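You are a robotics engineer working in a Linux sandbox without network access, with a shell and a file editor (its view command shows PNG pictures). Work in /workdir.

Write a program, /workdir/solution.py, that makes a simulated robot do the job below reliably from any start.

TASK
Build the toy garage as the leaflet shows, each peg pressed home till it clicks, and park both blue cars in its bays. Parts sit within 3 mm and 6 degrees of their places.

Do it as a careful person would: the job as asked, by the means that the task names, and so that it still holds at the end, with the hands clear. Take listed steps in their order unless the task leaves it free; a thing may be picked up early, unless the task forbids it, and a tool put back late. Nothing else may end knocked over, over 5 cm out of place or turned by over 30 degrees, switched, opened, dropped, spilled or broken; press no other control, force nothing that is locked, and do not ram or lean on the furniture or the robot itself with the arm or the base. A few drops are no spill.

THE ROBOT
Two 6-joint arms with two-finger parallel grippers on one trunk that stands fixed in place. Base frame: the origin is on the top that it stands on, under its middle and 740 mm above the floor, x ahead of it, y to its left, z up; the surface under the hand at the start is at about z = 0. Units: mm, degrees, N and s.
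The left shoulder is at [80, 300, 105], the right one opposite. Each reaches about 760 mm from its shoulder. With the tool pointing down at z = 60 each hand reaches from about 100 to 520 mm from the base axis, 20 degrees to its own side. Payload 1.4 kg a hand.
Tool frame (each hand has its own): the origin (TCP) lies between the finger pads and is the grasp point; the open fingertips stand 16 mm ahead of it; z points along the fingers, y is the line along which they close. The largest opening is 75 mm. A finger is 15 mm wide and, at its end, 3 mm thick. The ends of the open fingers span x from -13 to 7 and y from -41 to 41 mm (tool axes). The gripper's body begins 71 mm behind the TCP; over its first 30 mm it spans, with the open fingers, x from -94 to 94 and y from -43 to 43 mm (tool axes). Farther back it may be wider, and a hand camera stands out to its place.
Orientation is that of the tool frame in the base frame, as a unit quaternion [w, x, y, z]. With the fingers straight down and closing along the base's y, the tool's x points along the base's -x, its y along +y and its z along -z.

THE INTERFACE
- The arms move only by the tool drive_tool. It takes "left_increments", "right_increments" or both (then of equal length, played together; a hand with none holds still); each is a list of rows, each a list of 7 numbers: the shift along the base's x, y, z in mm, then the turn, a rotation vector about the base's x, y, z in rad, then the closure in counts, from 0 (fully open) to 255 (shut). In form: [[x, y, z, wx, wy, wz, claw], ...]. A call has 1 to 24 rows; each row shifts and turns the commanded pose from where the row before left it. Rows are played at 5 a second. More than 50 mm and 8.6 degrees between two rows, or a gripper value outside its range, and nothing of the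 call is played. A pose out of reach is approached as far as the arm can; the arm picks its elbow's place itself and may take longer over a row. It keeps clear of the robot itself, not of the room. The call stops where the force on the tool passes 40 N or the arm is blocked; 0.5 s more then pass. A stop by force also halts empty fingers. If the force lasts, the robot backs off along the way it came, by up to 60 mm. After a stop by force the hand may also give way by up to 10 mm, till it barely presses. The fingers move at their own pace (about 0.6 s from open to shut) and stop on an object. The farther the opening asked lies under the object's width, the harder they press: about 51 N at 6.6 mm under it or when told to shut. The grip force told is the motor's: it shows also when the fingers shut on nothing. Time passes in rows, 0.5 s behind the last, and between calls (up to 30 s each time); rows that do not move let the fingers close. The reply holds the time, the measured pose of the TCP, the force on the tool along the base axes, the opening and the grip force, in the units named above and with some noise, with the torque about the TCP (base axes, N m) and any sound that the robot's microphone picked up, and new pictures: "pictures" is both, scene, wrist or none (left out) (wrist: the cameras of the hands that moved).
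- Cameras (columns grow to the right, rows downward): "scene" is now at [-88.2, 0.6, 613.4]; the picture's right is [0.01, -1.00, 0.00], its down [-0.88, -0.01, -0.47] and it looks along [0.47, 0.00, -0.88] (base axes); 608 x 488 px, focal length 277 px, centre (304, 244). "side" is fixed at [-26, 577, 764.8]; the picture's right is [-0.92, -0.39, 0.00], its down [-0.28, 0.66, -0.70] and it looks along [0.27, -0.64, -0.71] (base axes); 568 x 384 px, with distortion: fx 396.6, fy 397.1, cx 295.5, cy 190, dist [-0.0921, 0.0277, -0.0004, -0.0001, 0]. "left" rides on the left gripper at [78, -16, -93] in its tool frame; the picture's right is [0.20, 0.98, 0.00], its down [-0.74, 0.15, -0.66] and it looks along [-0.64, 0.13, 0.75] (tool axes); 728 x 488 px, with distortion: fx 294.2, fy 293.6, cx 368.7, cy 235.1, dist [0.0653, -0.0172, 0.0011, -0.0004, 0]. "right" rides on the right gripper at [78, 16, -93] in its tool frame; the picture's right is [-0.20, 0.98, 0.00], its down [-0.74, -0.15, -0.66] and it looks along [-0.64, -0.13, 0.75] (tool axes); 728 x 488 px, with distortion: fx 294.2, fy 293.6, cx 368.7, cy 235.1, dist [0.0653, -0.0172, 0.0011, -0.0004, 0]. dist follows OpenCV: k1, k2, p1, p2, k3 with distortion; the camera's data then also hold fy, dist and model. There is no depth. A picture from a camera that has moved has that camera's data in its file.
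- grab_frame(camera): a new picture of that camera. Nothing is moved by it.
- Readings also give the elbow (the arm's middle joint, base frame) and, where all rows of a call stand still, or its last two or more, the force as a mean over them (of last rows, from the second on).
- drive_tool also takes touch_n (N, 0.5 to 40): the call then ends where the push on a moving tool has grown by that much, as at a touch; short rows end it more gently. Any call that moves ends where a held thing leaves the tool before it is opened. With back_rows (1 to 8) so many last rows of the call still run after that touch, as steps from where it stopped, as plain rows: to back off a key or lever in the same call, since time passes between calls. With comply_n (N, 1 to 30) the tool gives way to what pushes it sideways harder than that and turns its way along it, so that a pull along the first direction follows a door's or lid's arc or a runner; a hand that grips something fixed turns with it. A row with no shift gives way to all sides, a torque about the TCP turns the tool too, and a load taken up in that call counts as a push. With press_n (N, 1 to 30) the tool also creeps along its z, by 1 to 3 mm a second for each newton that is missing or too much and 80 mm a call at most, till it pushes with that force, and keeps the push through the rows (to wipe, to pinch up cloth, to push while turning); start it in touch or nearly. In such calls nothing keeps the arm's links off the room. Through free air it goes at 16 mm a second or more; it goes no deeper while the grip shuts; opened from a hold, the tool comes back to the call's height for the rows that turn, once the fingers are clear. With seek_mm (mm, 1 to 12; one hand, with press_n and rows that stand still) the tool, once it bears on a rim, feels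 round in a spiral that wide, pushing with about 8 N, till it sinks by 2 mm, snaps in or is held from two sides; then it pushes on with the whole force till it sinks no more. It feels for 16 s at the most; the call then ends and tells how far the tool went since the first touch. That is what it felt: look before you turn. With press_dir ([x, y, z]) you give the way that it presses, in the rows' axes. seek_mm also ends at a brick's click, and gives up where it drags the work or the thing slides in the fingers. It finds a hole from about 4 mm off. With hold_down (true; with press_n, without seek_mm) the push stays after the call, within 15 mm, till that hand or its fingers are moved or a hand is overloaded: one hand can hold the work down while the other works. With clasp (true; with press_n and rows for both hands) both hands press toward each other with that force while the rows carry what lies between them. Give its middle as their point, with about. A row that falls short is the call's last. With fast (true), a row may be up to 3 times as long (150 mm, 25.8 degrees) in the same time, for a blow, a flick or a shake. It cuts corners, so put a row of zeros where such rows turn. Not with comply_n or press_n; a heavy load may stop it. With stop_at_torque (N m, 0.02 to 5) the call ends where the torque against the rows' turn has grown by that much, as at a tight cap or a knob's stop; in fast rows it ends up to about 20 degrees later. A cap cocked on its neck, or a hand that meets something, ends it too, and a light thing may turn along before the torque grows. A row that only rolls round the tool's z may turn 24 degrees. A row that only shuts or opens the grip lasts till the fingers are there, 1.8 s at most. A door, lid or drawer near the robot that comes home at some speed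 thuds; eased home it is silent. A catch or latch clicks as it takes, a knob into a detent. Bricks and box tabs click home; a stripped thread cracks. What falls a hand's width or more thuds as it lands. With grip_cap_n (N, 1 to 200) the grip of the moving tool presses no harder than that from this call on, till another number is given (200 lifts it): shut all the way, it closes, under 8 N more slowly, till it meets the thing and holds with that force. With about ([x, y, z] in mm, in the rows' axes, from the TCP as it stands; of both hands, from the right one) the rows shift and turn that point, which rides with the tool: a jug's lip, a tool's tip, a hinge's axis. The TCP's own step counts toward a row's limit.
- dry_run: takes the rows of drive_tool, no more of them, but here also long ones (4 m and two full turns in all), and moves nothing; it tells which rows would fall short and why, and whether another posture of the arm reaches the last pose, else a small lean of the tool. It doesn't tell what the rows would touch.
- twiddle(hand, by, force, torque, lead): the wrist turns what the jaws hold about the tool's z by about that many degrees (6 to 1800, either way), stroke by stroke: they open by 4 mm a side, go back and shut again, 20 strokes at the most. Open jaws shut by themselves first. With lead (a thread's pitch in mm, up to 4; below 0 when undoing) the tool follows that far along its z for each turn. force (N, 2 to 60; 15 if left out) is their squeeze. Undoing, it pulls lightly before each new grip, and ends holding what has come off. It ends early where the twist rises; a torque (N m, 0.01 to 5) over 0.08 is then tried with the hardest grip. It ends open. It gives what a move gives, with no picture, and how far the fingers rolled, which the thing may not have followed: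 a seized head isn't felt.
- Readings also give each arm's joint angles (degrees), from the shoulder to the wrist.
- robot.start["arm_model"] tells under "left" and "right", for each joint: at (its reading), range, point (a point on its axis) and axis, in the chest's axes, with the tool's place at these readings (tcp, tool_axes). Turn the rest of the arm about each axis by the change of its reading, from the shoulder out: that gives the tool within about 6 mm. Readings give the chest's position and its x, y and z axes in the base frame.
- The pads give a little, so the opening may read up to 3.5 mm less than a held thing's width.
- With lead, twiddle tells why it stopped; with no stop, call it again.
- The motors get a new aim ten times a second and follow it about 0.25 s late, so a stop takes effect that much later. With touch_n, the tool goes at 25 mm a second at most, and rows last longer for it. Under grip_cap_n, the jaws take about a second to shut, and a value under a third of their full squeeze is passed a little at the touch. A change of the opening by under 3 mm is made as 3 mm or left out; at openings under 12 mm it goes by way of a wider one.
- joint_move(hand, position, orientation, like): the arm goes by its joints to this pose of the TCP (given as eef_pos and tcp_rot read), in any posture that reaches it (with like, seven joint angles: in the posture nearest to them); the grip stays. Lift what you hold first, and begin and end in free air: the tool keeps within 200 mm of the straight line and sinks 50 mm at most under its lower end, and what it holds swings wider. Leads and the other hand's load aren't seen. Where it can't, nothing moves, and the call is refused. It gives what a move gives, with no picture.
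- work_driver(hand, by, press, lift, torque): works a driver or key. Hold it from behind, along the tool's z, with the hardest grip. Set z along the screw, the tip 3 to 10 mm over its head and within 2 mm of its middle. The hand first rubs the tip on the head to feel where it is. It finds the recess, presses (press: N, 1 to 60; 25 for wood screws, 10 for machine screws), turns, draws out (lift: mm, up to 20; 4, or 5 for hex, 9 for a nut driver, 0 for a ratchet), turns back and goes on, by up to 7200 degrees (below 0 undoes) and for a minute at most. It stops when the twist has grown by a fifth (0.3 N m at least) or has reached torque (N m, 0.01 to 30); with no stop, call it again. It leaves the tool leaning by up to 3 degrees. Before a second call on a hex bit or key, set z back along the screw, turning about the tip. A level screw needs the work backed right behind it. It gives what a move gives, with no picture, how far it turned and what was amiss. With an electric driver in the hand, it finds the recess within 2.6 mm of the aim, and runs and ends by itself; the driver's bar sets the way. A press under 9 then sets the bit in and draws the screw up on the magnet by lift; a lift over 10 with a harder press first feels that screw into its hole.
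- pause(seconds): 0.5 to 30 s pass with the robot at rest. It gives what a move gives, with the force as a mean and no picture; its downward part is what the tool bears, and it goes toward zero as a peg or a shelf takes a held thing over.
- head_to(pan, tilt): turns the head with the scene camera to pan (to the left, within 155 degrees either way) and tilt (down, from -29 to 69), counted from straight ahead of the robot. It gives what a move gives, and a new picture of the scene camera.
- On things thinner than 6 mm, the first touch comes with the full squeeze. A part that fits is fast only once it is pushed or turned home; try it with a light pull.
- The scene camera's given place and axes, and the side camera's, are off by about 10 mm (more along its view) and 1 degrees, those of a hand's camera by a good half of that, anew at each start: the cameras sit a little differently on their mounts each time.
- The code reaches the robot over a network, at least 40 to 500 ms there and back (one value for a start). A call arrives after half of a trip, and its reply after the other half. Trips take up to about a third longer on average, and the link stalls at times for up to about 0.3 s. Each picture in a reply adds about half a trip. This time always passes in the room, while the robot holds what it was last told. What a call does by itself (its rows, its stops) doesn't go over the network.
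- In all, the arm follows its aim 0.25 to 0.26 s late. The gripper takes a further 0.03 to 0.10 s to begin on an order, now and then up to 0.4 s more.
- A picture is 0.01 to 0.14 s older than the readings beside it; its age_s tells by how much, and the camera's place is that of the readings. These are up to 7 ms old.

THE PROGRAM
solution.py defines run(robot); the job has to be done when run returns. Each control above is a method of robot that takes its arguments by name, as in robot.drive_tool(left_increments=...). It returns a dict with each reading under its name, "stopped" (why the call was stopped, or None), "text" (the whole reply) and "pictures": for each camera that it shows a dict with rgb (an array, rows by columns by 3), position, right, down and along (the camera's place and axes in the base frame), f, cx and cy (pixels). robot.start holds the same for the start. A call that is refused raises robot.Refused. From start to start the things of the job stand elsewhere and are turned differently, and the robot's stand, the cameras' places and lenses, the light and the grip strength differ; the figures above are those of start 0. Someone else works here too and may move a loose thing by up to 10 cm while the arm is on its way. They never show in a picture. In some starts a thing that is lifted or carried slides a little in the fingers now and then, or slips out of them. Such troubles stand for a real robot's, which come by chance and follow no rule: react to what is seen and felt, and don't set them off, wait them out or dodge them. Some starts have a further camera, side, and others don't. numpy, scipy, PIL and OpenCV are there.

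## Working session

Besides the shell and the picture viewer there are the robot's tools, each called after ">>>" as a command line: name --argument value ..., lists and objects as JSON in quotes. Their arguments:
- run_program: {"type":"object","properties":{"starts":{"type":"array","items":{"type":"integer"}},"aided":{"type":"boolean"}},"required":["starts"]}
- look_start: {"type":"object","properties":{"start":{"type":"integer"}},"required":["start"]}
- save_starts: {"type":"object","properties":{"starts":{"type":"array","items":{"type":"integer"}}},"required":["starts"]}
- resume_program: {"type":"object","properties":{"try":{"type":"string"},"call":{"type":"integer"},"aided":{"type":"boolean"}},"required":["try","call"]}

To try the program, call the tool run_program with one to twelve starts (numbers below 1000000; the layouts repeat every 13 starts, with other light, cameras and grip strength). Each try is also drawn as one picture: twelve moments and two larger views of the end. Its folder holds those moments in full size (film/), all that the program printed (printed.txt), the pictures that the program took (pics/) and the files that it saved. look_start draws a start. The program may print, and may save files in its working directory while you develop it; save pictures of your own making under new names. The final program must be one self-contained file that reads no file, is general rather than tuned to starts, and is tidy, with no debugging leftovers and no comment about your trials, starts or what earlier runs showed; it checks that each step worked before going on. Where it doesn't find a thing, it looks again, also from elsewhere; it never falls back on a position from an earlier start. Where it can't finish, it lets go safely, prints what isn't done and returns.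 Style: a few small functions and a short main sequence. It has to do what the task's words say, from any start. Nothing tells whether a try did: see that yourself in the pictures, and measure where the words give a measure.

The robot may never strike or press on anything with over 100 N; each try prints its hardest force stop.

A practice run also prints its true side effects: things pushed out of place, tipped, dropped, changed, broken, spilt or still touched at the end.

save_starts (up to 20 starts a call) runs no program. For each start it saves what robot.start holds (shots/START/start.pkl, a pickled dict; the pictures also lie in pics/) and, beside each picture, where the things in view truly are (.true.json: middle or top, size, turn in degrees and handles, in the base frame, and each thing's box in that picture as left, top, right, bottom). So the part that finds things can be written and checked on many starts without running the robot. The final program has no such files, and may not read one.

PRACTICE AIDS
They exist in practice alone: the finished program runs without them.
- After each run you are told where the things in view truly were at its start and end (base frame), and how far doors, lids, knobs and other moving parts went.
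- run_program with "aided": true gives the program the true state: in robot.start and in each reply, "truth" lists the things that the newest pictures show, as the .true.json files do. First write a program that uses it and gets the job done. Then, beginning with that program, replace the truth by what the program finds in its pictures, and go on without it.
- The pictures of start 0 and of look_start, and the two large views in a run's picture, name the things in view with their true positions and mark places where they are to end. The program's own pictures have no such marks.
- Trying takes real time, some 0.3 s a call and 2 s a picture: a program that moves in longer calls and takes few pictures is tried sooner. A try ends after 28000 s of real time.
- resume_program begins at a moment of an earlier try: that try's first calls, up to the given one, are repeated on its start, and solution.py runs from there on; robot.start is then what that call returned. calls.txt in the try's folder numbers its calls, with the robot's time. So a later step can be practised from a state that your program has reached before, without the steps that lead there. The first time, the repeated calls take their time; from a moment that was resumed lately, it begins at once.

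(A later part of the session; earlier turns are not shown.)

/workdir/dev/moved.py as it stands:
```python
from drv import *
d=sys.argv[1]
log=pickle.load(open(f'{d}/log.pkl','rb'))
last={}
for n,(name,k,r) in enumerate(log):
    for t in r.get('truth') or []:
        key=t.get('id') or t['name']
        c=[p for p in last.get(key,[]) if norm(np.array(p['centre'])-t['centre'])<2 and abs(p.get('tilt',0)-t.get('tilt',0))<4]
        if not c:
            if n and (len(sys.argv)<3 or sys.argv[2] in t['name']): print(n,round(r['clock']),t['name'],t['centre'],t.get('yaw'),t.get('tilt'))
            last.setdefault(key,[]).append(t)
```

```bash
cd /workdir; cat src/d_view.py; cat dev/mis.sh dev/seg.sh; cat dev/drv.py | head -150
```

```text
# ---------------------------------------------------------------- pictures

# The outline of a finger as the hand's camera sees it: up its outer front edge, down its inner back edge.
FINGER = np.array([(6.7, 23.3, -50), (6.8, 17.3, -36), (6.75, 10.2, -19), (6.7, 7.6, -12.8), (6.5, 6.9, -8.4),
                   (6.5, 5.4, 0), (6.7, 2.75, 13.8), (6.2, 2.05, 15.5), (5.8, 0, 14.8), (-4.4, 0, 14.7),
                   (-16.7, 0, 1.25), (-24.8, 0.55, -7.8), (-40.9, 1.65, -25.7), (-55.3, 2.65, -41.6)])


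def band(value, a, b, c, d):
    return np.clip(np.minimum((value - a) / (b - a), (d - value) / (d - c)), 0, 1)


def colour_maps(rgb):
    """How well each pixel goes with each of the kit's colours (0 to 255), whatever the light."""
    some = rgb[::4, ::4].reshape(-1, 3).astype(np.float32)
    pale = some[(some.min(1) > 0.7 * some.max(1)) & (some.max(1) > 120)]
    white = np.percentile(pale, 70, axis=0) if len(pale) > 300 else np.full(3, 200)
    smooth = cv2.GaussianBlur(rgb, (0, 0), 0.8).astype(np.float32) / white.astype(np.float32)
    hue, strength, value = cv2.split(cv2.cvtColor(smooth, cv2.COLOR_RGB2HSV))
    hue = np.where(hue > 320, hue - 360, hue)
    lit = band(value, 0.12, 0.22, 8, 9)
    maps = [band(hue, -30, -15, 11, 18) * band(strength, 0.3, 0.5, 2, 3) * lit,
            band(hue, 11, 17, 44, 52) * band(np.maximum(strength, 1.35 * strength * value), 0.52, 0.62, 8, 9) * lit,
            band(hue, 33, 39, 62, 75) * band(strength, 0.42, 0.56, 2, 3) * lit,
            band(hue, 105, 122, 147, 158) * band(strength, 0.2, 0.35, 2, 3) * lit,
            band(hue, 185, 198, 235, 255) * band(strength, 0.28, 0.45, 2, 3) * lit,
            band(hue, 12, 20, 42, 50) * band(strength, 0.17, 0.27, 0.62, 0.72) * lit,
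            band(value, 0.5, 0.78, 8, 9) * band(strength, -2, -1, 0.22, 0.33),
            band(value, 0.25, 0.38, 0.68, 0.88) * band(strength, -2, -1, 0.22, 0.32),
            band(value, -2, -1, 0.35, 0.6) * band(strength * value, -2, -1, 0.12, 0.2), 0 * hue]
    return np.stack([(255 * m).astype(np.uint8) for m in maps])


class View:
    """A picture with the place it was taken from.

    slack: the twist by which the tool was off its reckoned pose; free: how far each pixel sees past the robot.
    """

    def __init__(self, picture, arm=None, balls=None):
        self.rgb, self.arm = picture['rgb'], arm
        self.focal = np.array([picture['f'], picture.get('fy', picture['f'])], np.float32)
        self.middle = np.array([picture['cx'], picture['cy']], np.float32)
        self.distortion = np.array(picture.get('dist', np.zeros(5)), np.float32)
        self.colours = colour_maps(self.rgb)
        self.free = np.pad(np.full(np.subtract(self.rgb.shape[:2], 10), 2000, np.uint16), 5)
        if arm:
            self.q, self.gap, self.balls = arm.lagging, arm.gap, balls
            self.place()
            self.mask_robot()
        else:
            self.pose = shift(*picture['position'])
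            self.pose[:3, :3] = np.c_[picture['right'], picture['down'], picture['along']]

    def place(self, slack=(0, 0, 0, 0, 0, 0)):
        self.slack, self.tool = slack, self.arm.frames(self.q)[-1] @ twist(slack)
        self.pose = self.tool @ self.arm.camera

    def pixel(self, points):
        """Where points given in the camera's axes show."""
        depth = np.maximum(points[..., Z], 1)
        x, y = points[..., X] / depth, points[..., Y] / depth
        k1, k2, p1, p2, _ = self.distortion
        r = np.minimum(x * x + y * y, 3)
        gain = 1 + r * (k1 + r * k2) + 2 * (p1 * y + p2 * x)
        return np.stack([x * gain + p2 * r, y * gain + p1 * r], -1) * self.focal + self.middle

    def index(self, points):
        """Row and column for points in the camera's axes; what is out of view lands on the border."""
        pixels = self.pixel(points) + 0.5
        return (np.clip(pixels[..., 1], 0, self.free.shape[0] - 1).astype(np.int32),
                np.clip(pixels[..., 0], 0, self.free.shape[1] - 1).astype(np.int32))

    def shows(self, points):
        points = apply(inv(self.pose), points)
        return self.free[self.index(points)] > abs(points[..., Z])

    def covers(self, points):
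        """Whether points on the table are shown from steeply enough to tell what is there."""
        return self.shows(points) & (norm(points - self.pose[:3, 3]) < 1.75 * self.pose[Z, 3])

    def blank(self, points, value=0):
        """Marks the convex outline of points on the hand in the map of the free area."""
        pixels = self.pixel(apply(inv(self.arm.camera), points))
        outline = cv2.convexHull(np.clip(pixels, -3000, 3000).round().astype(np.int32))
        cv2.fillConvexPoly(self.free, outline, value)
        cv2.polylines(self.free, [outline], True, value, 5)

    def mask_robot(self):
        camera, middles = self.arm.camera, apply(inv(self.pose), self.balls[:, :3])
        self.free[:] = 2000
        for k in np.argsort(-middles[:, Z]):
            if middles[k, Z] > max(self.balls[k, 3] + 10, 0.5 * norm(middles[k])):
                cv2.circle(self.free, np.int32(self.pixel(middles[k])), int(
                    (self.balls[k, 3] + 2.5) * self.focal[0] * norm(middles[k]) / middles[k, Z] ** 2), int(middles[k, Z]), -1)
        root = np.array([(6.7, 3, -70), (6.7, 25, -70), (-65, 3, -55)])
        for side in (self.arm.side, -self.arm.side):
            for points in (FINGER[3:12], np.r_[FINGER[:4], FINGER[11:], [(6.7, 0.5, -8)], root]):
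                self.blank((points + [0, self.gap / 2, 0]) * [1, side, 1], 1)
            rows, columns = np.nonzero(self.free == 1)
            rays = (np.c_[columns, rows] - self.middle) / self.focal
            rays = np.c_[rays / (1 + self.distortion[0] * norm(rays)[:, None] ** 2), np.ones(len(rays))] @ camera[:3, :3].T
            to_front = (camera[X, 3] - 8) / np.maximum(-rays[:, X], 0.2)
            to_pad = (self.gap / 2 + 1.5 - side * camera[Y, 3]) / np.maximum(side * rays[:, Y], 0.01)
            self.free[rows, columns] = np.clip(np.maximum(to_front, to_pad * (side * camera[Y, 3] < self.gap / 2 - 3)), 2, 160)
        self.blank(block(100, 190, -75, -58, -42))
        cv2.rectangle(self.free, (0, 0), np.subtract(self.free.shape[::-1], 1), 0, 9)

    def sees(self, part):
        """The part's pose in the camera's axes."""
        return inv(self.arm.camera) @ part.place if self.arm and part.carrier is self.arm else inv(self.pose) @ part.pose

    def profiles(self, image, pixels, normals, steps):
        spots = (pixels[:, None] + normals[:, None] * steps[:, None]).astype(np.float32)
        return cv2.remap(image, spots[..., 0], spots[..., 1], cv2.INTER_LINEAR).astype(np.float32)

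    def edges(self, pixels, normals, colours, reach):
        """How far along its normal the edge lies for each sample, and how clear it is (0 to 1)."""
        steps, sideways = np.arange(-reach - 1.5, reach + 1.6, 0.5), normals @ [[0, -1], [1, 0]]
        shades = sum(self.profiles(self.rgb, pixels + k * sideways, normals, steps) for k in (-1, 0, 1)) / 3
        slope = norm(shades[:, 3:] - shades[:, :-3])
        fading = np.zeros_like(slope)
        for colour in np.unique(colours):
            own = self.profiles(self.colours[colour], pixels[colours == colour], normals[colours == colour], steps)
            fading[colours == colour] = (own[:, :-3] - own[:, 3:]) / 255
        steps, before, here, after = steps[1:-4] + 0.75, slope[:, :-2], slope[:, 1:-1], slope[:, 2:]
        merit = np.sqrt(here) * np.clip(1 + 4 * fading[:, 1:-1], 0, 2) * np.exp(-(steps / reach) ** 2)
        merit *= (here > before) & (here >= after) & (here > 7)
        best = np.arange(len(pixels)), merit.argmax(1)
        fine = 0.25 * (before - after)[best] / np.minimum((before - 2 * here + after)[best], -1e-3)
        return steps[best[1]] + np.clip(fine, -0.5, 0.5), np.minimum(1, here[best] / 45) * (merit[best] > 0)


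def visible_edges(view, part, others=()):
    """The part's edge samples that the view shows: points and directions in the camera's axes, pointing so
    that the part lies on their left; their colours; and how far to trust them (1 on a plain outline)."""
    shape, pose = part.shape, view.sees(part)
    eye = inv(pose)[:3, 3]
    sight = unit(eye - shape.points)
    facing1, facing2 = (shape.face1 * sight).sum(1), (shape.face2 * sight).sum(1)
    fold, outline = (shape.face1 * shape.face2).sum(1), facing1 * facing2 < 0
    across = unit(np.cross(shape.along, sight))
    flip = np.sign((across * shape.outward).sum(1))[:, None]
    bulge = np.where(outline[:, None], across * flip, shape.outward)
    points = apply(pose, shape.points + shape.bevel[:, None] * (bulge - (shape.face1 + shape.face2) / (1 + fold[:, None])))
    crease = (np.minimum(facing1, facing2) > 0.15) & (fold < 0.8) & ~shape.painted
    k = np.flatnonzero((outline | crease) & ~shape.seam & (view.free[view.index(points)] > abs(points[:, Z])))
    k = k[~shape.solids.hides(shape.points[k], eye)]
    for other in others:
        local = inv(view.sees(other))
        ray = unit(apply(pose, shape.centre))
        near = norm(np.cross(apply(view.sees(other), other.shape.centre), ray)) < other.shape.radius + shape.radius
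        if other is not part and near and len(k):
            k = k[~other.shape.solids.hides(apply(local, points[k]), local[:3, 3])]
    grazing = (np.maximum(facing1, facing2) < 0.22) & (fold < 0.8)
    trust = np.where(outline, np.where(grazing, 0.1, 1), 0.4)
    return points[k], (shape.along * flip)[k] @ pose[:3, :3].T, np.where(outline, shape.colour, GREY)[k], trust[k]


class Sighting:
    """The edges found in one view near where a part's edges are expected."""

    def __init__(self, view, part, others, reach):
        self.view, self.part, self.count, self.closeness = view, part, 0, np.zeros(2)
        points, along, colours, trust = visible_edges(view, part, others)
        if len(points) >= 8:
            pixels = view.pixel(points)
            self.normals = unit(view.pixel(points + 0.1 * along) - pixels) @ [[0, 1], [-1, 0]]
            offsets, clear = view.edges(pixels, self.normals, colours, reach)
            self.points, self.found = apply(inv(view.sees(part)), points), pixels + self.normals * offsets[:, None]
            self.weights = clear * trust * min(1, 60 / len(points)) / 0.3 ** 2
            stakes = np.where(colours == GREY, 0.5, 1) * norm(np.cross(along, unit(points)))
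            self.closeness = np.array([stakes @ ((clear > 0) / (1 + (offsets / 1.5) ** 2)), stakes.sum()])
            self.count, self.hits = (trust == 1).sum(), ((trust == 1) & (clear > 0) & (abs(offsets) < 1)).sum()

    def equations(self, tolerance):
        """Misses in pixels, their weights, and their change with a motion of the part about the world's origin."""
        view = self.view
        points = apply(view.sees(self.part), self.points)
        misses = ((view.pixel(points) - self.found) * self.normals).sum(1)
        slopes = np.stack([((view.pixel(points + 0.01 * e) - self.found) * self.normals).sum(1) - misses
                           for e in np.eye(3)], 1) / 0.01 @ view.pose[:3, :3].T
        weights = self.weights / (1 + (misses / tolerance) ** 2) ** 1.5
        return misses, weights, np.c_[slopes, np.cross(apply(view.pose, points), slopes)]


SLACK = np.array([0.6, 0.6, 0.6, 0.15, 0.15, 0.15])
FIXED = np.full(6, 0.05)
ARM_ERRORS = np.array([12, 12, 12, 1, 1, 0.01, 1.5, 1.5, 2, 4, 3, 4, 0.2, 0.2, 0.3, 0.15, 0.15, 0.15])


def adjust(views, doubts, others=(), reaches=(4, 2.5, 2), arms=(), slack=SLACK):
    """Fits parts, the views' slack and the errors of the given arms to the edges in the views.

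    doubts gives each part's spread as a twist about its middle, in its carrier's axes.
    Returns for each part the share of its outline that was found, and the number of samples looked for.
    """
    blocks = {**{view: slack for view in views}, **doubts, **{arm: ARM_ERRORS for arm in arms}}
    ends = np.cumsum([len(spread) for spread in blocks.values()])
    slot = {thing: np.arange(end - len(blocks[thing]), end) for thing, end in zip(blocks, ends)}
    prior = np.concatenate(list(blocks.values())).astype(float) ** -2
    state = np.concatenate([v.slack for v in views] + [np.zeros(6 * len(doubts))] + [arm.errors for arm in arms])
    before = {part: part.place for part in doubts}
    pivot = {part: shift(*apply(before[part], part.shape.centre)) for part in doubts}

    def motions(view, part):
        links = {}
        for moved in (thing for thing in (part, part.carrier) if thing in doubts):
            frame = view.tool if moved.carrier is view.arm else moved.pose @ inv(moved.place)
            links[moved] = adjoint(frame @ pivot[moved] @ shift(*state[slot[moved]][:3]))
        if part.carrier is not view.arm:
            links[view] = -adjoint(view.tool)
            if view.arm in arms:
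                joints = [adjoint(f)[:, 3 + axis] for f, axis in zip(view.arm.frames(view.q), JOINT_AXES)]
                links[view.arm] = np.c_[-adjoint(view.arm.foot), -np.array(joints).T, links[view]]
        return np.concatenate([slot[thing] for thing in links]), np.hstack(list(links.values()))

    for reach in reaches:
        sightings = [s for s in (Sighting(v, p, others, reach) for v in views for p in doubts) if s.count]
        for tolerance in (reach / 2, reach / 3, max(reach / 5, 0.5)):
            matrix, pull = np.diag(prior), prior * state
            for sighting in sightings:
                misses, weights, slopes = sighting.equations(tolerance)
                k, links = motions(sighting.view, sighting.part)
                matrix[np.ix_(k, k)] += links.T @ (slopes.T * weights @ slopes) @ links
                pull[k] += links.T @ (slopes.T * weights @ misses)
            state = state - np.linalg.solve(matrix, pull)
            for arm in arms:
                arm.errors = state[slot[arm]]
            for view in views:
                view.place(state[slot[view]])
            for part in doubts:
                part.place = pivot[part] @ twist(state[slot[part]]) @ inv(pivot[part]) @ before[part]
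    tally = {part: np.sum([(s.hits, s.count) for s in sightings if s.part is part] + [(0, 0)], 0) for part in doubts}
    return {part: (hits / max(count, 1), count) for part, (hits, count) in tally.items()}


def find_camera(arm, views):
    """Finds how the camera sits on its mount, from the outline of the open fingers."""
    along = np.concatenate([k + (np.arange(n) + 0.5) / n for k, n in enumerate([8, 8, 3, 3, 4, 5, 3, 3, 2, 4, 4, 6, 5])])
    sides = np.repeat(BOTH, len(along))[:, None]
    points, ahead = ((np.tile(np.stack([np.interp(t, range(len(FINGER)), c) for c in FINGER.T], 1), (2, 1))
                      + [0, views[0].gap / 2, 0]) * np.c_[sides ** 2, sides, sides ** 2] for t in (along, along + 0.01))
    lens, nominal, spread = views[0], arm.mount, np.array([8, 8, 8, 0.5, 0.5, 0.5])

    def project(six, what=points):
        return lens.pixel(apply(inv(nominal @ twist(six)), what))

    normals = unit(project(np.zeros(6), ahead) - project(np.zeros(6))) @ [[0, 1], [-1, 0]] * sides
    tries = np.mgrid[-14:15:2, -14:15:2, -24:25:3, :1, :1, :1].reshape(6, -1).T
    shade = np.clip(np.mean([view.rgb.max(2) for view in views], 0), 70, 130).astype(np.float32)
    spots = project(tries).astype(np.float32)
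    outside, inside = (cv2.remap(shade, spots + np.float32(k * normals), None, cv2.INTER_LINEAR) for k in (4, -4))
    six = tries[(outside - inside).mean(1).argmax()].astype(float)
    for reach in (8, 6, 4, 3, 2, 2):
        pixels = project(six)
        offsets, clear = np.hstack([view.edges(pixels, normals, np.full(len(pixels), DARK), reach) for view in views])
        slopes = np.tile(np.stack([((project(six + 0.01 * e) - pixels) * normals).sum(1) / 0.01 for e in np.eye(6)], 1),
                         (len(views), 1))
        change = np.zeros(6)
        for tolerance in (reach / 2, reach / 3, reach / 5):
            weighted = slopes.T * clear / (1 + ((slopes @ change - offsets) / tolerance) ** 2) ** 1.5
            change = np.linalg.solve(weighted @ slopes + np.diag(spread ** -2.0), weighted @ offsets - six / spread ** 2)
        six += change
    if ((abs(offsets) < 1) & (clear > 0)).mean() < 0.5:
        raise Trouble(f'the {arm.name} camera does not show its fingers')
    arm.mount = nominal @ twist(six)
    for view in views:
        view.place()
        view.mask_robot()


#!/bin/bash
for d in /workdir/runs/$1_start*; do echo "--- ${d##*start}"; grep -v "^ \|^==\|^pick\|^seat\|^hand over\|^The garage\|^cpu" $d/out.txt | uniq -c | cut -c1-170; done
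python /workdir/dev/pecks.py $1
#!/bin/bash
# seg.sh RUN kind nth [maxlines] : compact log of the nth checkpoint of that kind
awk -v k="$2" -v n="$3" '/^== checkpoint/{on=0; if($4==k){c++; if(c==n) on=1}} on' /workdir/runs/$1/out.txt | grep -v "track\|  open\|  line\|  press [12]\|aimed\|  direct\|  via" | sed 's/ [a-z]*:[0-9.]*\/[0-9]\b//g; s/  */ /g; s/\[ /[/g; s/tray:[0-9./]*//g' | cut -c1-150 | head -${4:-60}
# development driver: logs, overlays, checkpoints
from dv import *
import traceback, copyreg, io
SHAPES={s.name:s for s in KINDS.values()}; SHAPES.update({f'tray{k}':s for k,s in enumerate(TRAYS)})
class P(pickle.Pickler):
    def persistent_id(s,o):
        if isinstance(o,Shape): return next(k for k,v in SHAPES.items() if v is o)
        if isinstance(o,(Spy,Replay,Fake)): return 'robot'
        if isinstance(o,np.ndarray) and o.dtype==np.uint8 and o.ndim==3: return 'rgb'
def dump(o,f): P(open(f,'wb')).dump(o)
def undump(f,robot=None):
    o=undump_(f,robot); b=o[0] if isinstance(o,tuple) else o
    if isinstance(b,Bench): b.__dict__.setdefault("tried",[]); b.fence(max(440,*[p.centre[0]+20 for p in b.parts]))
    return o
def undump_(f,robot=None):
    class U(pickle.Unpickler):
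        def persistent_load(s,k): return robot if k=='robot' else None if k=='rgb' else SHAPES[k]
    return U(open(f,'rb')).load()
PLAIN=None
def hooks(robot):
    def drive(arm,rows,opt,r):
        odd={k:v for k,v in r.items() if k not in robot.start and 'joints allow' not in k and 'mean force' not in k and k not in('truth',)}
        odd={k:v for k,v in odd.items() if not k.startswith('stop')}
        if odd or r['stopped']: print(f'    [{robot.n}] {arm.name} {str(r["stopped"] or "").replace("; the commanded pose is now the measured one","")} {odd}',flush=True)
    def view(bench,v,found):
        s=' '.join(f'{p.shape.name}:{a:.2f}/{n}' for p,(a,n) in found.items())
        print(f'    [{v.n}] look {v.arm.name} {np.array(v.slack)} {s}',flush=True)
        cv2.imwrite(f'v{v.n:04d}.jpg',draw(v,list(found)+[a.load for a in bench.arms if a.load])[:,:,::-1],[1,92])
    def load(bench,arm,views,fit):
        extra=''
        if robot.truth:
            tb=[t for t in robot.truth if t['name']=='garage base']; c=[t for t in robot.truth if KINDS.get(t['name']) is arm.load.shape]
            if tb and c:
                mine=arm.load.pose; t=min(c,key=lambda t:norm(apply(mine,arm.load.shape.centre)-t['centre']))
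                extra=f" truth-mine {apply(inv(truth_part(tb[0]).pose),t['centre'])-apply(inv(bench.base.pose)@mine,arm.load.shape.centre)} tilt {t['tilt']}/{np.degrees(np.arccos(mine[2,2])):.0f}"
        print(f'    [{robot.n}] load {arm.name} {fit:.2f} slid {six(arm.load.place@arm.grasp)}{extra}',flush=True)
        for v in views: cv2.imwrite(f'h{v.n:04d}.jpg',draw(v,[arm.load])[:,:,::-1],[1,92])
    core.dbg_load=load
    init=View.__init__
    def init2(s,*a,**k): init(s,*a,**k); s.n=robot.n
    View.__init__=init2
    def mark(bench,name):
        dump(bench,f'cp{robot.n:04d}.pkl'); print(f'== checkpoint {robot.n} {name} cpu {time.process_time():.0f} clock {robot.last.get("clock")}',flush=True)
    def state(bench,arm): dump((bench,arm.name,None,None),f's{robot.n:04d}.pkl')
    core.dbg_drive,core.dbg_view,core.dbg_mark,core.dbg_state=drive,view,mark,state
def wrap(robot,body,n0=0):
    sys.stdout=open('out.txt','w'); robot=Spy(robot,False); robot.n=n0; hooks(robot)
    try: body(robot)
    except Exception: print(traceback.format_exc())
    print('cpu',time.process_time(),robot.n)
    pickle.dump(robot.log,open('log.pkl','wb')); sys.stdout.flush()
def rest_of_job(bench):
    bench.patience=40; build(bench); withdraw(bench)
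import re
def pic_of(d,n,cam):
    "the picture of call n"
    fs=sorted((f for f in glob.glob(f'{d}/pics/*.png') if not os.path.basename(f).startswith('000_')),key=lambda f:int(os.path.basename(f).split('_')[0])); log=pickle.load(open(f'{d}/log.pkl','rb'))
    k=sum(1 for name,a,r in log[1:n] if a.get('pictures') or name in('grab_frame','head_to')); assert fs[k].endswith(cam+'.png'),fs[k]
    return np.ascontiguousarray(cv2.imread(fs[k])[:,:,::-1])
def load_log(d):
    "the Spy log with the pictures put back"
    log=pickle.load(open(f'{d}/log.pkl','rb')); fs=sorted((f for f in glob.glob(f'{d}/pics/*.png') if not os.path.basename(f).startswith('000_')),key=lambda f:int(os.path.basename(f).split('_')[0])); k=0
    for i,(n,a,r) in enumerate(log):
        if i and r.get('pictures'):
            (cam,p),=r['pictures'].items(); f=fs[k]; k+=1; assert f.endswith(cam+'.png'),(f,cam); r['pictures']=Lazy(cam,p,f)
    return log
class Lazy:
    def __init__(s,cam,base,f): s.cam,s.base,s.f=cam,base,f
    def get(s,k): return s[k] if k==s.cam else None
    def __getitem__(s,k): return dict(s.base,rgb=np.ascontiguousarray(cv2.imread(s.f)[:,:,::-1]))
def crop(v,parts,focus,k=4,half=(75,75),raw=False):
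    u=v.pixel(apply(v.sees(focus),focus.shape.centre)); x0=int(np.clip(u[0]-half[0],0,728-2*half[0])); y0=int(np.clip(u[1]-half[1],0,488-2*half[1]))
    im=draw(v,[] if raw else parts,k,not raw); return im[y0*k:(y0+2*half[1])*k,x0*k:(x0+2*half[0])*k]
def replay(d,cp,body,onview,n0=None):
    "re-runs body(bench) from a checkpoint on the logged replies"
    log=load_log(d); n=int(cp); r=Replay(log); r.k=n-(n0 or 0); bench=undump(f'{d}/cp{n:04d}.pkl',r)
    core.dbg=lambda *a:None; core.dbg_view=lambda b,a,v,f:onview(r.k+(n0 or 0),b,a,v,f)
    try: body(bench)
    except (AssertionError,IndexError,Trouble) as e: print('replay ended',repr(e))
    return bench
def next_job(bench):
    n=sum(p.carrier is bench.base for p in bench.parts); return list(jobs(bench))[n]
def state_at(d,n,n0=0):
    "bench, arm, marks, rough as they were at the look of call n; bearings() can be run on them"
    bench,name,rough,marks=undump(f'{d}/s{n:04d}.pkl',Fake(None)); arm=bench.arms[name=='right']
    arm.picture['rgb']=pic_of(d,n-n0,name); bench.look=lambda a:bench.view(a,a.picture)
    return bench,arm,marks,rough
def joint_steps(d):
    "(call, arm, aims through the call, q before, q after, reply) for each drive"
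    log=pickle.load(open(f'{d}/log.pkl','rb')); b=Bench(Fake(log[0][2])); T={a:chain(a.foot,a.q)[-1] for a in b.arms}; out=[]
    for n,(name,k,r) in enumerate(log):
        for a in b.arms:
            if name=='drive_tool' and a.name+'_increments' in k:
                aims=[unchain(a.foot,T[a])]; q0=a.q
                for row in k[a.name+'_increments']:
                    M=T[a].copy(); M[:3,3]+=row[:3]; M[:3,:3]=Rotation.from_rotvec(row[3:6]).as_matrix()@M[:3,:3]; T[a]=M; aims.append(unchain(a.foot,M))
                a.take(dict(r,pictures={})); out.append((n,a.name,np.array(aims),q0,a.q,r))
                if r['stopped']: T[a]=chain(a.foot,a.q)[-1]
    return out
def state(d,n,n0=0):
    "bench, arm, view at the look of call n"
    d=d if '/' in d else '/workdir/runs/'+d
    bench,name,_,_=undump(f'{d}/s{n:04d}.pkl',Fake(None)); arm=bench.arms[name=='right']; arm.picture['rgb']=pic_of(d,n-n0,name)
    return bench,arm,bench.view(arm,arm.picture)
def big(v,parts,k=2,rows=340):
    im=cv2.resize(v.rgb,None,fx=k,fy=k,interpolation=cv2.INTER_CUBIC)
    for p in parts:
        pts,al,col,out=visible_edges(v,p,parts)
        for u,o in zip(v.pixel(pts),out): cv2.circle(im,tuple(np.round((u+.5)*k-.5).astype(int)),2,(0,255,255) if o==1 else (255,0,255) if o>.2 else (255,255,0),-1)
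    return im[:rows*k]
def limiter(bench,arm,q,hand,floor,ignore):
    "which obstacle and ball limit the clearance"
    q=np.reshape(q,(-1,6)); m,r=body_balls(arm,q,hand); out={}
    out['floor']=(m[...,2]-r-floor)[:,:-4]; out['room']=bench.room.distance(m)-r; out['column']=off_column(arm,m,r)
    mate=bench.other(arm); b,s=body_balls(mate,mate.parked,hand_balls(mate.gap)); out['mate']=apart(m,r,b,s)
    for i,p in enumerate(bench.parts):
        if p is not ignore: out[f'{p.shape.name}{i}']=p.shape.solids.distance(apply(inv(p.pose),m))-r
    return ' '.join(f'{k}:{v.min():.1f}@{np.unravel_index(v.argmin(),v.shape)[1]}' for k,v in sorted(out.items(),key=lambda kv:kv[1].min())[:3])
def survey_views(d,first=0,last=None):
    "the calibrated bench of the first checkpoint and the views taken before it"
    d='/workdir/runs/'+d; cp=sorted(glob.glob(d+'/cp*.pkl'))[0]; last=last or int(cp[-8:-4]); bench=undump(cp); log=load_log(d); views=[]
    keep=[(a.lagging,a.gap) for a in bench.arms]
    for f in sorted(glob.glob(d+'/s0*.pkl')):
        n=int(f[-8:-4])
        if first<=n<=last:
            b,name,_,_=undump_(f,Fake(None))
            for a,o in zip(bench.arms,b.arms): a.lagging,a.gap=o.lagging,o.gap
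            arm=bench.arms[name=='right']; v=bench.view(arm,log[n][2]['pictures'][name]); v.n=n; views.append(v)
    for a,k in zip(bench.arms,keep): a.lagging,a.gap=k
    return bench,views,log
```

```bash
cd /workdir/runs/025_start43; tail -90 out.txt | cut -c1-200 | head -60; cat /workdir/dev/q5.py
```

```text
  aimed [ 0.1  -1.06 -1.29] [ 0.29  0.22 11.07] [-0.18  1.07  0.4 ]
  pecked [0.48 0.64 5.51] [-1.6 -0.4  5.7]
  jiggled [0.82 0.89 5.74] [-0.9 -0.1  5.4]
    [962] look left [ 0.58 -0.54 -0.54  0.16  0.12 -0.02] deck:0.78/116 car:0.85/140 car:0.81/78 sign:0.98/50 railing:0.88/129 lamp:1.00/79 lamp:1.00/10
      track railing [0.91 0.84 0.84 0.81 0.74] [-0.09 -0.22  0.34 -0.1   0.12 -0.12]
    [962] load left 0.91 slid [ 1.51 -0.23 -4.18 -0.1   2.15 -0.12] truth-mine [-0.16  0.9  -1.64] tilt 4/4
  off [0.27 1.49 5.96] [1.56 3.74 0.55]
  watcher 216 [  37.67 -311.43  119.75] 1.0 0.45
    [969] look right [-1.39 -0.58 -1.81  0.13  0.14  0.28] deck:0.92/145 car:0.99/84 car:0.77/162 sign:0.95/77 railing:0.73/154 lamp:0.90/84 lamp:0.89/85
    [970] look left [-0.43  0.39  0.35 -0.02 -0.21  0.16] deck:0.79/129 car:0.90/143 car:0.78/101 sign:0.98/58 railing:0.92/145 lamp:0.96/76 lamp:1.00/22
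      track railing [0.92 0.85 0.85 0.85 0.76] [ 0.04 -0.22 -0.13 -0.05 -0.03 -0.13]
    [970] load left 0.92 slid [ 1.55 -0.23 -4.31 -0.05  2.13 -0.13] truth-mine [ 0.07  1.28 -2.59] tilt 4/4
      track railing [0.86 0.76 0.79 0.77 0.79] [-4.17  1.35  2.25 -0.56 -0.22 -1.31]
      cross 0.86 [ 1.37 -2.91  0.57] [ 0.54 -0.38 -0.4 ]
    [970] load left 0.86 slid [ 1.55 -0.23 -4.31 -0.05  2.13 -0.13] truth-mine [-0.31  0.75 -2.2 ] tilt 4/4
  off [ 2.44  0.3  18.51] [1.38 3.65 0.56]
    [971] look right [-0.1   0.09  0.11 -0.02  0.06 -0.04] deck:0.92/145 car:0.95/84 car:0.76/162 sign:0.95/77 railing:0.74/159 lamp:0.92/87 lamp:0.92/85
    [972] look left [ 0.5  -0.37 -0.37 -0.03  0.09 -0.  ] deck:0.76/127 car:0.87/144 car:0.74/101 sign:1.00/57 railing:0.86/146 lamp:0.96/76 lamp:1.00/22
      track railing [0.91 0.84 0.84 0.84 0.77] [ 0.03 -0.22 -0.07 -0.11  0.06 -0.14]
    [972] load left 0.91 slid [ 1.58 -0.24 -4.38 -0.11  2.18 -0.14] truth-mine [-0.05  0.98 -1.95] tilt 4/4
      track railing [0.86 0.78 0.77 0.77 0.76] [-3.72  1.24  2.78 -0.7  -0.16 -1.16]
      cross 0.86 [ 1.24 -2.15  0.23] [ 0.52 -0.36 -0.44]
    [972] load left 0.86 slid [ 1.58 -0.24 -4.38 -0.11  2.18 -0.14] truth-mine [-0.42  0.47 -1.5 ] tilt 4/4
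  off [ 2.85 -0.86 17.53] [1.43 3.52 0.57]
  aimed [-0. -0. -0.] [-0.36  0.06 11.6 ] [0.09 0.48 0.07]
  pecked [-0.09  0.09  9.93] [-1.  -1.4 10.5]
  jiggled [0.17 0.65 9.86] [-1.4 -1.1  9.4]
    [980] look right [ 0.11 -0.35 -0.28 -0.12  0.1  -0.06] deck:0.91/138 car:0.96/84 car:0.78/162 sign:0.96/77 railing:0.76/147 lamp:0.93/71 lamp:0.92/85
    [981] look left [ 0.1  -1.54 -0.89  0.06  0.15 -0.05] deck:0.77/122 car:0.85/143 car:0.74/82 sign:0.98/51 railing:0.96/138 lamp:0.99/81 lamp:1.00/11
      track railing [0.91 0.84 0.84 0.84 0.77] [-0.06 -0.2   0.17 -0.15  0.   -0.11]
    [981] load left 0.91 slid [ 1.52 -0.22 -4.21 -0.15  2.19 -0.12] truth-mine [-0.89  0.68 -2.68] tilt 3/4
      track railing [0.84 0.76 0.72 0.77 0.61] [-3.25  1.36  2.39 -0.76 -0.33 -1.15]
      cross 0.84 [ 1.42 -1.9   0.24] [ 0.61 -0.3  -0.4 ]
    [981] load left 0.84 slid [ 1.52 -0.22 -4.21 -0.15  2.19 -0.12] truth-mine [-1.19  0.08 -2.28] tilt 3/4
  off [-0.7   0.47 10.31] [1.83 3.3  0.1 ]
    [984] look right [-0.25 -0.04 -0.37  0.05  0.05  0.  ] deck:0.92/138 car:0.95/84 car:0.81/162 sign:0.97/77 railing:0.72/143 lamp:0.96/81 lamp:0.93/85
    [985] look left [-0.45  0.12 -0.09 -0.09 -0.17 -0.01] deck:0.81/124 car:0.86/144 car:0.79/94 sign:1.00/53 railing:0.88/141 lamp:0.97/79 lamp:1.00/10
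      track railing [0.92 0.85 0.85 0.85 0.8 ] [ 0.14 -0.26 -0.55 -0.16 -0.24 -0.11]
    [985] load left 0.92 slid [ 1.68 -0.27 -4.75 -0.16  1.95 -0.11] truth-mine [-0.69  1.24 -2.6 ] tilt 3/3
      track railing [0.83 0.76 0.77 0.76 0.75] [-3.67  2.44  0.55 -0.58 -0.32 -1.21]
      cross 0.83 [ 1.26 -1.39 -0.81] [ 0.59 -0.67 -1.02]
    [985] load left 0.83 slid [ 1.68 -0.27 -4.75 -0.16  1.95 -0.11] truth-mine [-1.37  0.66 -1.58] tilt 3/3
  off [ 0.56 -1.73 12.51] [1.46 3.15 0.12]
  aimed [0.2  0.94 1.09] [-0.23 -0.06 11.17] [ 0.25  0.54 -0.4 ]
  pecked [-0.55 -0.05  8.75] [-0.7 -0.9  9.4]
  jiggled [-0.16  0.43  8.76] [ 0.3 -1.   6. ]
    [995] look right [ 0.36  0.2   0.15 -0.04  0.02 -0.04] deck:0.93/136 car:0.96/84 car:0.81/162 sign:0.95/76 railing:0.71/143 lamp:0.93/67 lamp:0.91/85
    [996] look left [ 0.93 -1.33 -1.24  0.17  0.18 -0.16] deck:0.77/120 car:0.87/143 car:0.77/81 sign:0.98/53 railing:0.81/138 lamp:0.96/79 lamp:1.00/15
      track railing [0.92 0.85 0.84 0.78 0.74] [-0.14 -0.21  0.55 -0.05  0.29 -0.12]
    [996] load left 0.92 slid [ 1.52 -0.21 -4.21 -0.05  2.24 -0.12] truth-mine [-1.42  0.65 -2.61] tilt 4/4
      track railing [0.83 0.76 0.73 0.76 0.76] [-3.34  2.72  0.77 -0.57 -0.4  -1.13]
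      cross 0.83 [ 1.16 -0.82 -0.24] [ 0.54 -0.25 -0.43]
    [996] load left 0.83 slid [ 1.52 -0.21 -4.21 -0.05  2.24 -0.12] truth-mine [-1.68  0.11 -2.18] tilt 4/4
  off [-1.    1.12  9.12] [ 2.2   3.7  -0.11]
    [998] look right [-0.17 -0.14  0.01 -0.03  0.04 -0.01] deck:0.90/138 car:0.95/84 car:0.82/162 sign:0.95/77 railing:0.68/143 lamp:0.91/76 lamp:0.92/85
    [999] look left [-0.35  0.13  0.09 -0.2  -0.17  0.02] deck:0.80/123 car:0.85/144 car:0.76/82 sign:1.00/56 railing:0.89/142 lamp:0.97/80 lamp:0.95/20
      track railing [0.92 0.85 0.85 0.78 0.8 ] [-0.04 -0.19  0.11  0.01 -0.08 -0.1 ]
    [999] load left 0.92 slid [ 1.48 -0.19 -4.1   0.01  2.16 -0.1 ] truth-mine [-1.86  0.61 -2.38] tilt 3/4
      track railing [0.84 0.77 0.78 0.77 0.78] [-3.45  2.18  1.4  -0.68 -0.47 -1.25]
      cross 0.84 [ 1.45 -1.63  0.18] [ 0.63 -0.24 -0.35]
from drv import *
ims=[]
for a in sys.argv[1:]:
    s,n=a.split(':'); d=f'/workdir/runs/{s if "_" in s else "023_start"+s}'; pre='v'
    if n[0]=='h': pre,n='h',n[1:]
    im=cv2.imread(f'{d}/{pre}{int(n):04d}.jpg')[:380,:,::-1].copy(); cv2.putText(im,a,(10,25),0,.8,(255,0,0),2); ims.append(im)
save('m.png',grid(ims,2))
```

```bash
cd /workdir/runs/025_start43; tail -32 out.txt | cut -c1-200; ls v1*.jpg | tail -5
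```

```text
      track railing [0.84 0.77 0.78 0.77 0.78] [-3.45  2.18  1.4  -0.68 -0.47 -1.25]
      cross 0.84 [ 1.45 -1.63  0.18] [ 0.63 -0.24 -0.35]
    [999] load left 0.84 slid [ 1.48 -0.19 -4.1   0.01  2.16 -0.1 ] truth-mine [-2.12 -0.02 -2.02] tilt 3/4
  off [-0.45  1.08 11.62] [ 2.1   3.58 -0.13]
  aimed [0.81 0.53 1.43] [-0.16 -0.07 11.68] [0.6  0.18 0.36]
  pecked [ 0.32 -0.38  3.37] [-2.   0.4  3.4]
  down [ 0.6  -0.92  3.  ] [-0.1 -1.3  4.1]
  press 10 [ 0.4  -1.19  1.91] [ 0.7 -1.9  9.6]
  press 17 [ 0.34 -1.22  0.38] [ 0.2 -1.3 15.3]
  press 22 [ 0.16 -1.44 -0.49] [ 0.4 -0.8 20.7]
    [1010] left  {'heard': 'snap'}
  press 27 [-1.   -1.21 -3.61] [ 0.7 -1.7 21.9]
== checkpoint 1015 car cpu 260 clock 1665.8
no car is to be seen
== checkpoint 1015 car cpu 260 clock 1665.8
no car is to be seen
== checkpoint 1015 car cpu 260 clock 1665.8
no car is to be seen
== checkpoint 1015 car cpu 260 clock 1665.8
no car is to be seen
== checkpoint 1015 car cpu 260 clock 1665.8
no car is to be seen
== checkpoint 1015 car cpu 260 clock 1665.8
no car is to be seen
== checkpoint 1015 car cpu 260 clock 1665.8
no car is to be seen
== checkpoint 1015 car cpu 260 clock 1665.8
no car is to be seen
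== checkpoint 1015 car cpu 260 clock 1665.8
no car is to be seen
Giving up: no car is to be seen. Not in place: car
cpu 259.752125181 1020ls: cannot access 'v1*.jpg': No such file or directory
```

```bash
cd /workdir; dev/seg.sh 025_start45 ramp 1 40; echo ......; grep -n "checkpoint\|^[a-zA-Z]" runs/025_start45/out.txt | tail -32 | cut -c1-170; python dev/moved.py runs/025_start45 2>&1 | tail -20
```

```text
== checkpoint 431 ramp cpu 110 clock 690.2
pick ramp [190.77 587.95 27.99] left (np.int64(42), np.int64(55)) [-0.16 0.48 -0.87]
 [439] look left [-5.51 -10.37 4.49 1.14 0. -0.53] ramp:0.18/250 
a ramp is not where it was
 search [180. 559.94 15. ] 1 {'ramp': 1} 0
 search [181.79 507.33 28.69] 1 {'ramp': 1} 1
......
4:== checkpoint 76 pump cpu 44 clock 149.2
5:pick pump [ 346.6  -143.15   26.66] left (np.int64(23), np.int64(36)) [ 0.26 -0.   -0.97]
18:seat left [-0.27  0.01 -0.96] [  -0.07    2.95   51.42  119.02 -119.73   17.13]
34:== checkpoint 125 pump cpu 67 clock 241.9
35:pick pump [261.44  52.53  11.61] right (np.int64(45), np.int64(58)) [-0.06  0.28 -0.96]
49:hand over 27 [ 44.28   3.94 104.14  14.45   7.33  52.74]
61:seat left [ 0.01 -0.01 -1.  ] [  -0.13   -1.16   26.13 -126.22  127.29   -0.02]
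77:== checkpoint 186 pillar cpu 75 clock 330.6
78:pick pillar [411.38  32.49  45.27] left (np.int64(18), np.int64(31)) [ 0.01 -0.26 -0.97]
91:seat left [ 0.02  0.23 -0.97] [  -2.03   -0.1    53.36 -178.46   -0.29   20.91]
106:== checkpoint 225 pillar cpu 81 clock 387.6
107:pick pillar [411.2  -25.67  44.85] left (np.int64(18), np.int64(31)) [ 0.02 -0.27 -0.96]
120:seat left [ 0.01  0.26 -0.97] [ -0.28  -1.99  59.81 118.96 118.73 -14.84]
136:== checkpoint 266 pillar cpu 86 clock 446.6
137:pick pillar [411.46 -83.37  44.94] left (np.int64(18), np.int64(31)) [ 0.02 -0.51 -0.86]
150:seat left [ 0.03  0.47 -0.88] [ -0.82  -0.14  55.83 174.08  -0.62 -43.09]
165:== checkpoint 307 pillar cpu 91 clock 502.9
166:pick pillar [ 411.54 -142.62   44.55] left (np.int64(18), np.int64(31)) [ 0.03 -0.72 -0.7 ]
180:hand over 18 [-66.53 -12.61 130.19  23.24  24.   101.42]
194:hand over 18 [ 31.65  24.05  92.54  50.01  40.34 102.17]
207:seat left [ 0.02  0.24 -0.97] [  -0.11   -1.4    55.56 -120.05  119.9    14.34]
222:== checkpoint 390 deck cpu 105 clock 630.9
223:pick deck [347.65 549.13  25.3 ] left (np.int64(10), np.int64(23)) [ 0.  0. -1.]
236:seat left [-0. -0. -1.] [ -0.37  -0.    25.81   0.19 179.78  -0.  ]
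255:== checkpoint 431 ramp cpu 110 clock 690.2
256:pick ramp [190.77 587.95  27.99] left (np.int64(42), np.int64(55)) [-0.16  0.48 -0.87]
260:a ramp is not where it was
263:== checkpoint 447 ramp cpu 125 clock 727.3
264:Traceback (most recent call last):
285:ValueError: not enough values to unpack (expected 3, got 0)
287:cpu 126.015070452 447
324 531 pillar [415.0, -142.0, 77.0] -90.0 1
327 537 pillar [320.0, 38.0, 128.0] -106.0 78
350 573 pillar [338.0, 55.0, 129.0] -158.0 49
360 587 pillar [339.0, 55.0, 131.0] -158.0 49
371 606 pillar [230.0, 270.0, 84.0] -96.0 3
374 610 pillar [228.0, 268.0, 70.0] -95.0 1
376 613 pillar [232.0, 268.0, 68.0] -95.0 2
377 615 pillar [230.0, 268.0, 67.0] -95.0 2
381 620 pillar [231.0, 268.0, 59.0] -94.0 4
383 622 pillar [228.0, 269.0, 56.0] -95.0 1
385 624 garage base [295.0, 262.0, 12.0] -95.0 0
404 650 parking deck [354.0, 547.0, 55.0] -7.0 0
407 656 parking deck [303.0, 327.0, 137.0] -94.0 1
414 668 parking deck [297.0, 323.0, 112.0] -94.0 0
416 671 parking deck [299.0, 323.0, 111.0] -95.0 0
417 673 parking deck [301.0, 323.0, 112.0] -95.0 0
421 678 parking deck [301.0, 323.0, 102.0] -95.0 3
423 680 parking deck [300.0, 323.0, 96.0] -95.0 0
438 709 garage ramp [191.0, 528.0, 28.0] -90.0 90
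439 710 garage ramp [188.0, 505.0, 28.0] -92.0 90
```

```bash
cd /workdir/dev; cat y1.py; python y1.py 025_start45 447 ramp 2>&1 | tail -30; sed -n 255,287p ../runs/025_start45/out.txt | cut -c1-150
```

```text
from plan import *
d,n,kind=sys.argv[1:4]
bench=undump(f'/workdir/runs/{d}/cp{int(n):04d}.pkl'); shape=SHAPES[kind]

seat=bench.base.pose@jobs(bench)[0][1]; g=GRASPS[shape]
print('mishaps',bench.mishaps); bench.mishaps=0
for part in [p for p in bench.parts if p.shape is shape and not p.carrier]:
    for arm in bench.arms:
        tools=part.pose@g.poses
        c=stop_costs(bench,arm,part,tools,g.gaps,part.lowest)[0]
        strict=arm.solve(np.stack([tools,raised(tools,13)],1)); ok=np.isfinite(cramped(strict))
        print(arm.name,'pick finite',np.isfinite(c).sum(),'of',len(c),'reach',ok.sum(),np.sort(c)[:5].round(1))
        k=np.flatnonzero(ok)
        if len(k):
            q=arm.solve(np.concatenate([tools[k,None]@BACK_OFF,raised(tools[k],35)[:,None]],1),LEAN)
            room=bench.clearance(arm,np.nan_to_num(q),hand_balls(g.gaps[k])[:,None],part.lowest,part).min(1)
            for j in np.argsort(-room)[:6]: print('   ',k[j],room[j].round(1),tools[k[j]][:3,2].round(2),q[j,0].round(),limiter(bench,arm,q[j],hand_balls(g.gaps[k[j]]),part.lowest,part))
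for h in (0,3):
    c=costs_to_go(bench,part,seat,h); print(h,[(np.isfinite(x).sum(),np.sort(x)[:3].round(1)) for x in c])
mishaps 1
left pick finite 0 of 399 reach 44 [inf inf inf inf inf]
    392 -3.1 [-0.06  0.24 -0.97] [ 54.  -9. 129.  47.  11. -50.] deck1:-3.1@99 pillar4:-2.3@99 floor:24.2@35
    393 -12.4 [-0.06  0.24 -0.97] [ 34. -16. 140.  48.  14. 109.] deck1:-12.4@97 pillar4:-8.1@72 pump10:24.5@73
    365 -15.8 [-0.06  0.24 -0.97] [ 34. -15. 141.  46.  14. 110.] deck1:-15.8@72 pillar4:-9.7@72 floor:18.3@2
    386 -16.2 [-0.21  0.83 -0.51] [ 21. -17. 149.  34.  59. -78.] base0:-16.0@99 deck1:-15.9@101 pillar4:-10.7@101
    312 -16.3 [-0.06  0.24 -0.97] [ 34. -14. 143.  43.  14. 110.] pillar4:-16.3@72 deck1:-13.0@97 floor:6.3@2
    363 -16.4 [-0.12  0.48 -0.87] [ 44. -16. 138.  39.  25. -57.] deck1:-16.4@98 pillar4:-14.9@102 floor:17.2@35
right pick finite 0 of 399 reach 0 [inf inf inf inf inf]
0 [(np.int64(40), array([0.5, 0.9, 1. ])), (np.int64(13), array([ 70.6,  71.5, 120.1]))]
3 [(np.int64(399), array([0.5, 0.9, 1. ])), (np.int64(399), array([6.5, 6.5, 6.5]))]
== checkpoint 431 ramp cpu 110 clock 690.2
pick ramp [190.77 587.95  27.99] left (np.int64(42), np.int64(55)) [-0.16  0.48 -0.87]
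  open 72.2 55
    [439] look left [ -5.51 -10.37   4.49   1.14   0.    -0.53] ramp:0.18/250 tray:0.59/37
      track ramp [0.17 0.11 0.29 0.09 0.15] [-52.56  -4.76  -1.26   0.32   0.28  -4.48]
a ramp is not where it was
  search [180.   559.94  15.  ] 1 {'ramp': 1} 0
  search [181.79 507.33  28.69] 1 {'ramp': 1} 1
== checkpoint 447 ramp cpu 125 clock 727.3
Traceback (most recent call last):
  File "/workdir/dev/drv.py", line 48, in wrap
    try: body(robot)
         ~~~~^^^^^^^
  File "/workdir/dev/core.py", line 2082, in run
    build(bench)
    ~~~~~^^^^^^^
  File "/workdir/dev/core.py", line 2052, in build
    mount(bench, *jobs(bench)[0])
    ~~~~~^^^^^^^^^^^^^^^^^^^^^^^^
  File "/workdir/dev/core.py", line 1934, in mount
    part = next((arm.load for arm in bench.arms if arm.load), None) or fetch(bench, shape, seat)
                                                                       ~~~~~^^^^^^^^^^^^^^^^^^^^
  File "/workdir/dev/core.py", line 1661, in fetch
    part, arm, grip = choose_pick(bench, [part for part in loose if part.lowest > 10] or loose, bench.base.pose @ seat)
                      ~~~~~~~~~~~^^^^^^^^^^^^^^^^^^^^^^^^^^^^^^^^^^^^^^^^^^^^^^^^^^^^^^^^^^^^^^^^^^^^^^^^^^^^^^^^^^^^^^
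  File "/workdir/dev/core.py", line 1301, in choose_pick
    odd = Grasps(shape, odd_grips(part, bench.rng), 0.6 * PLAY)
  File "/workdir/dev/core.py", line 1193, in __init__
    self.poses, self.widths, self.costs = map(np.array, zip(*found))
    ^^^^^^^^^^^^^^^^^^^^^^^^^^^^^^^^^^^
ValueError: not enough values to unpack (expected 3, got 0)

cpu 126.015070452 447
```

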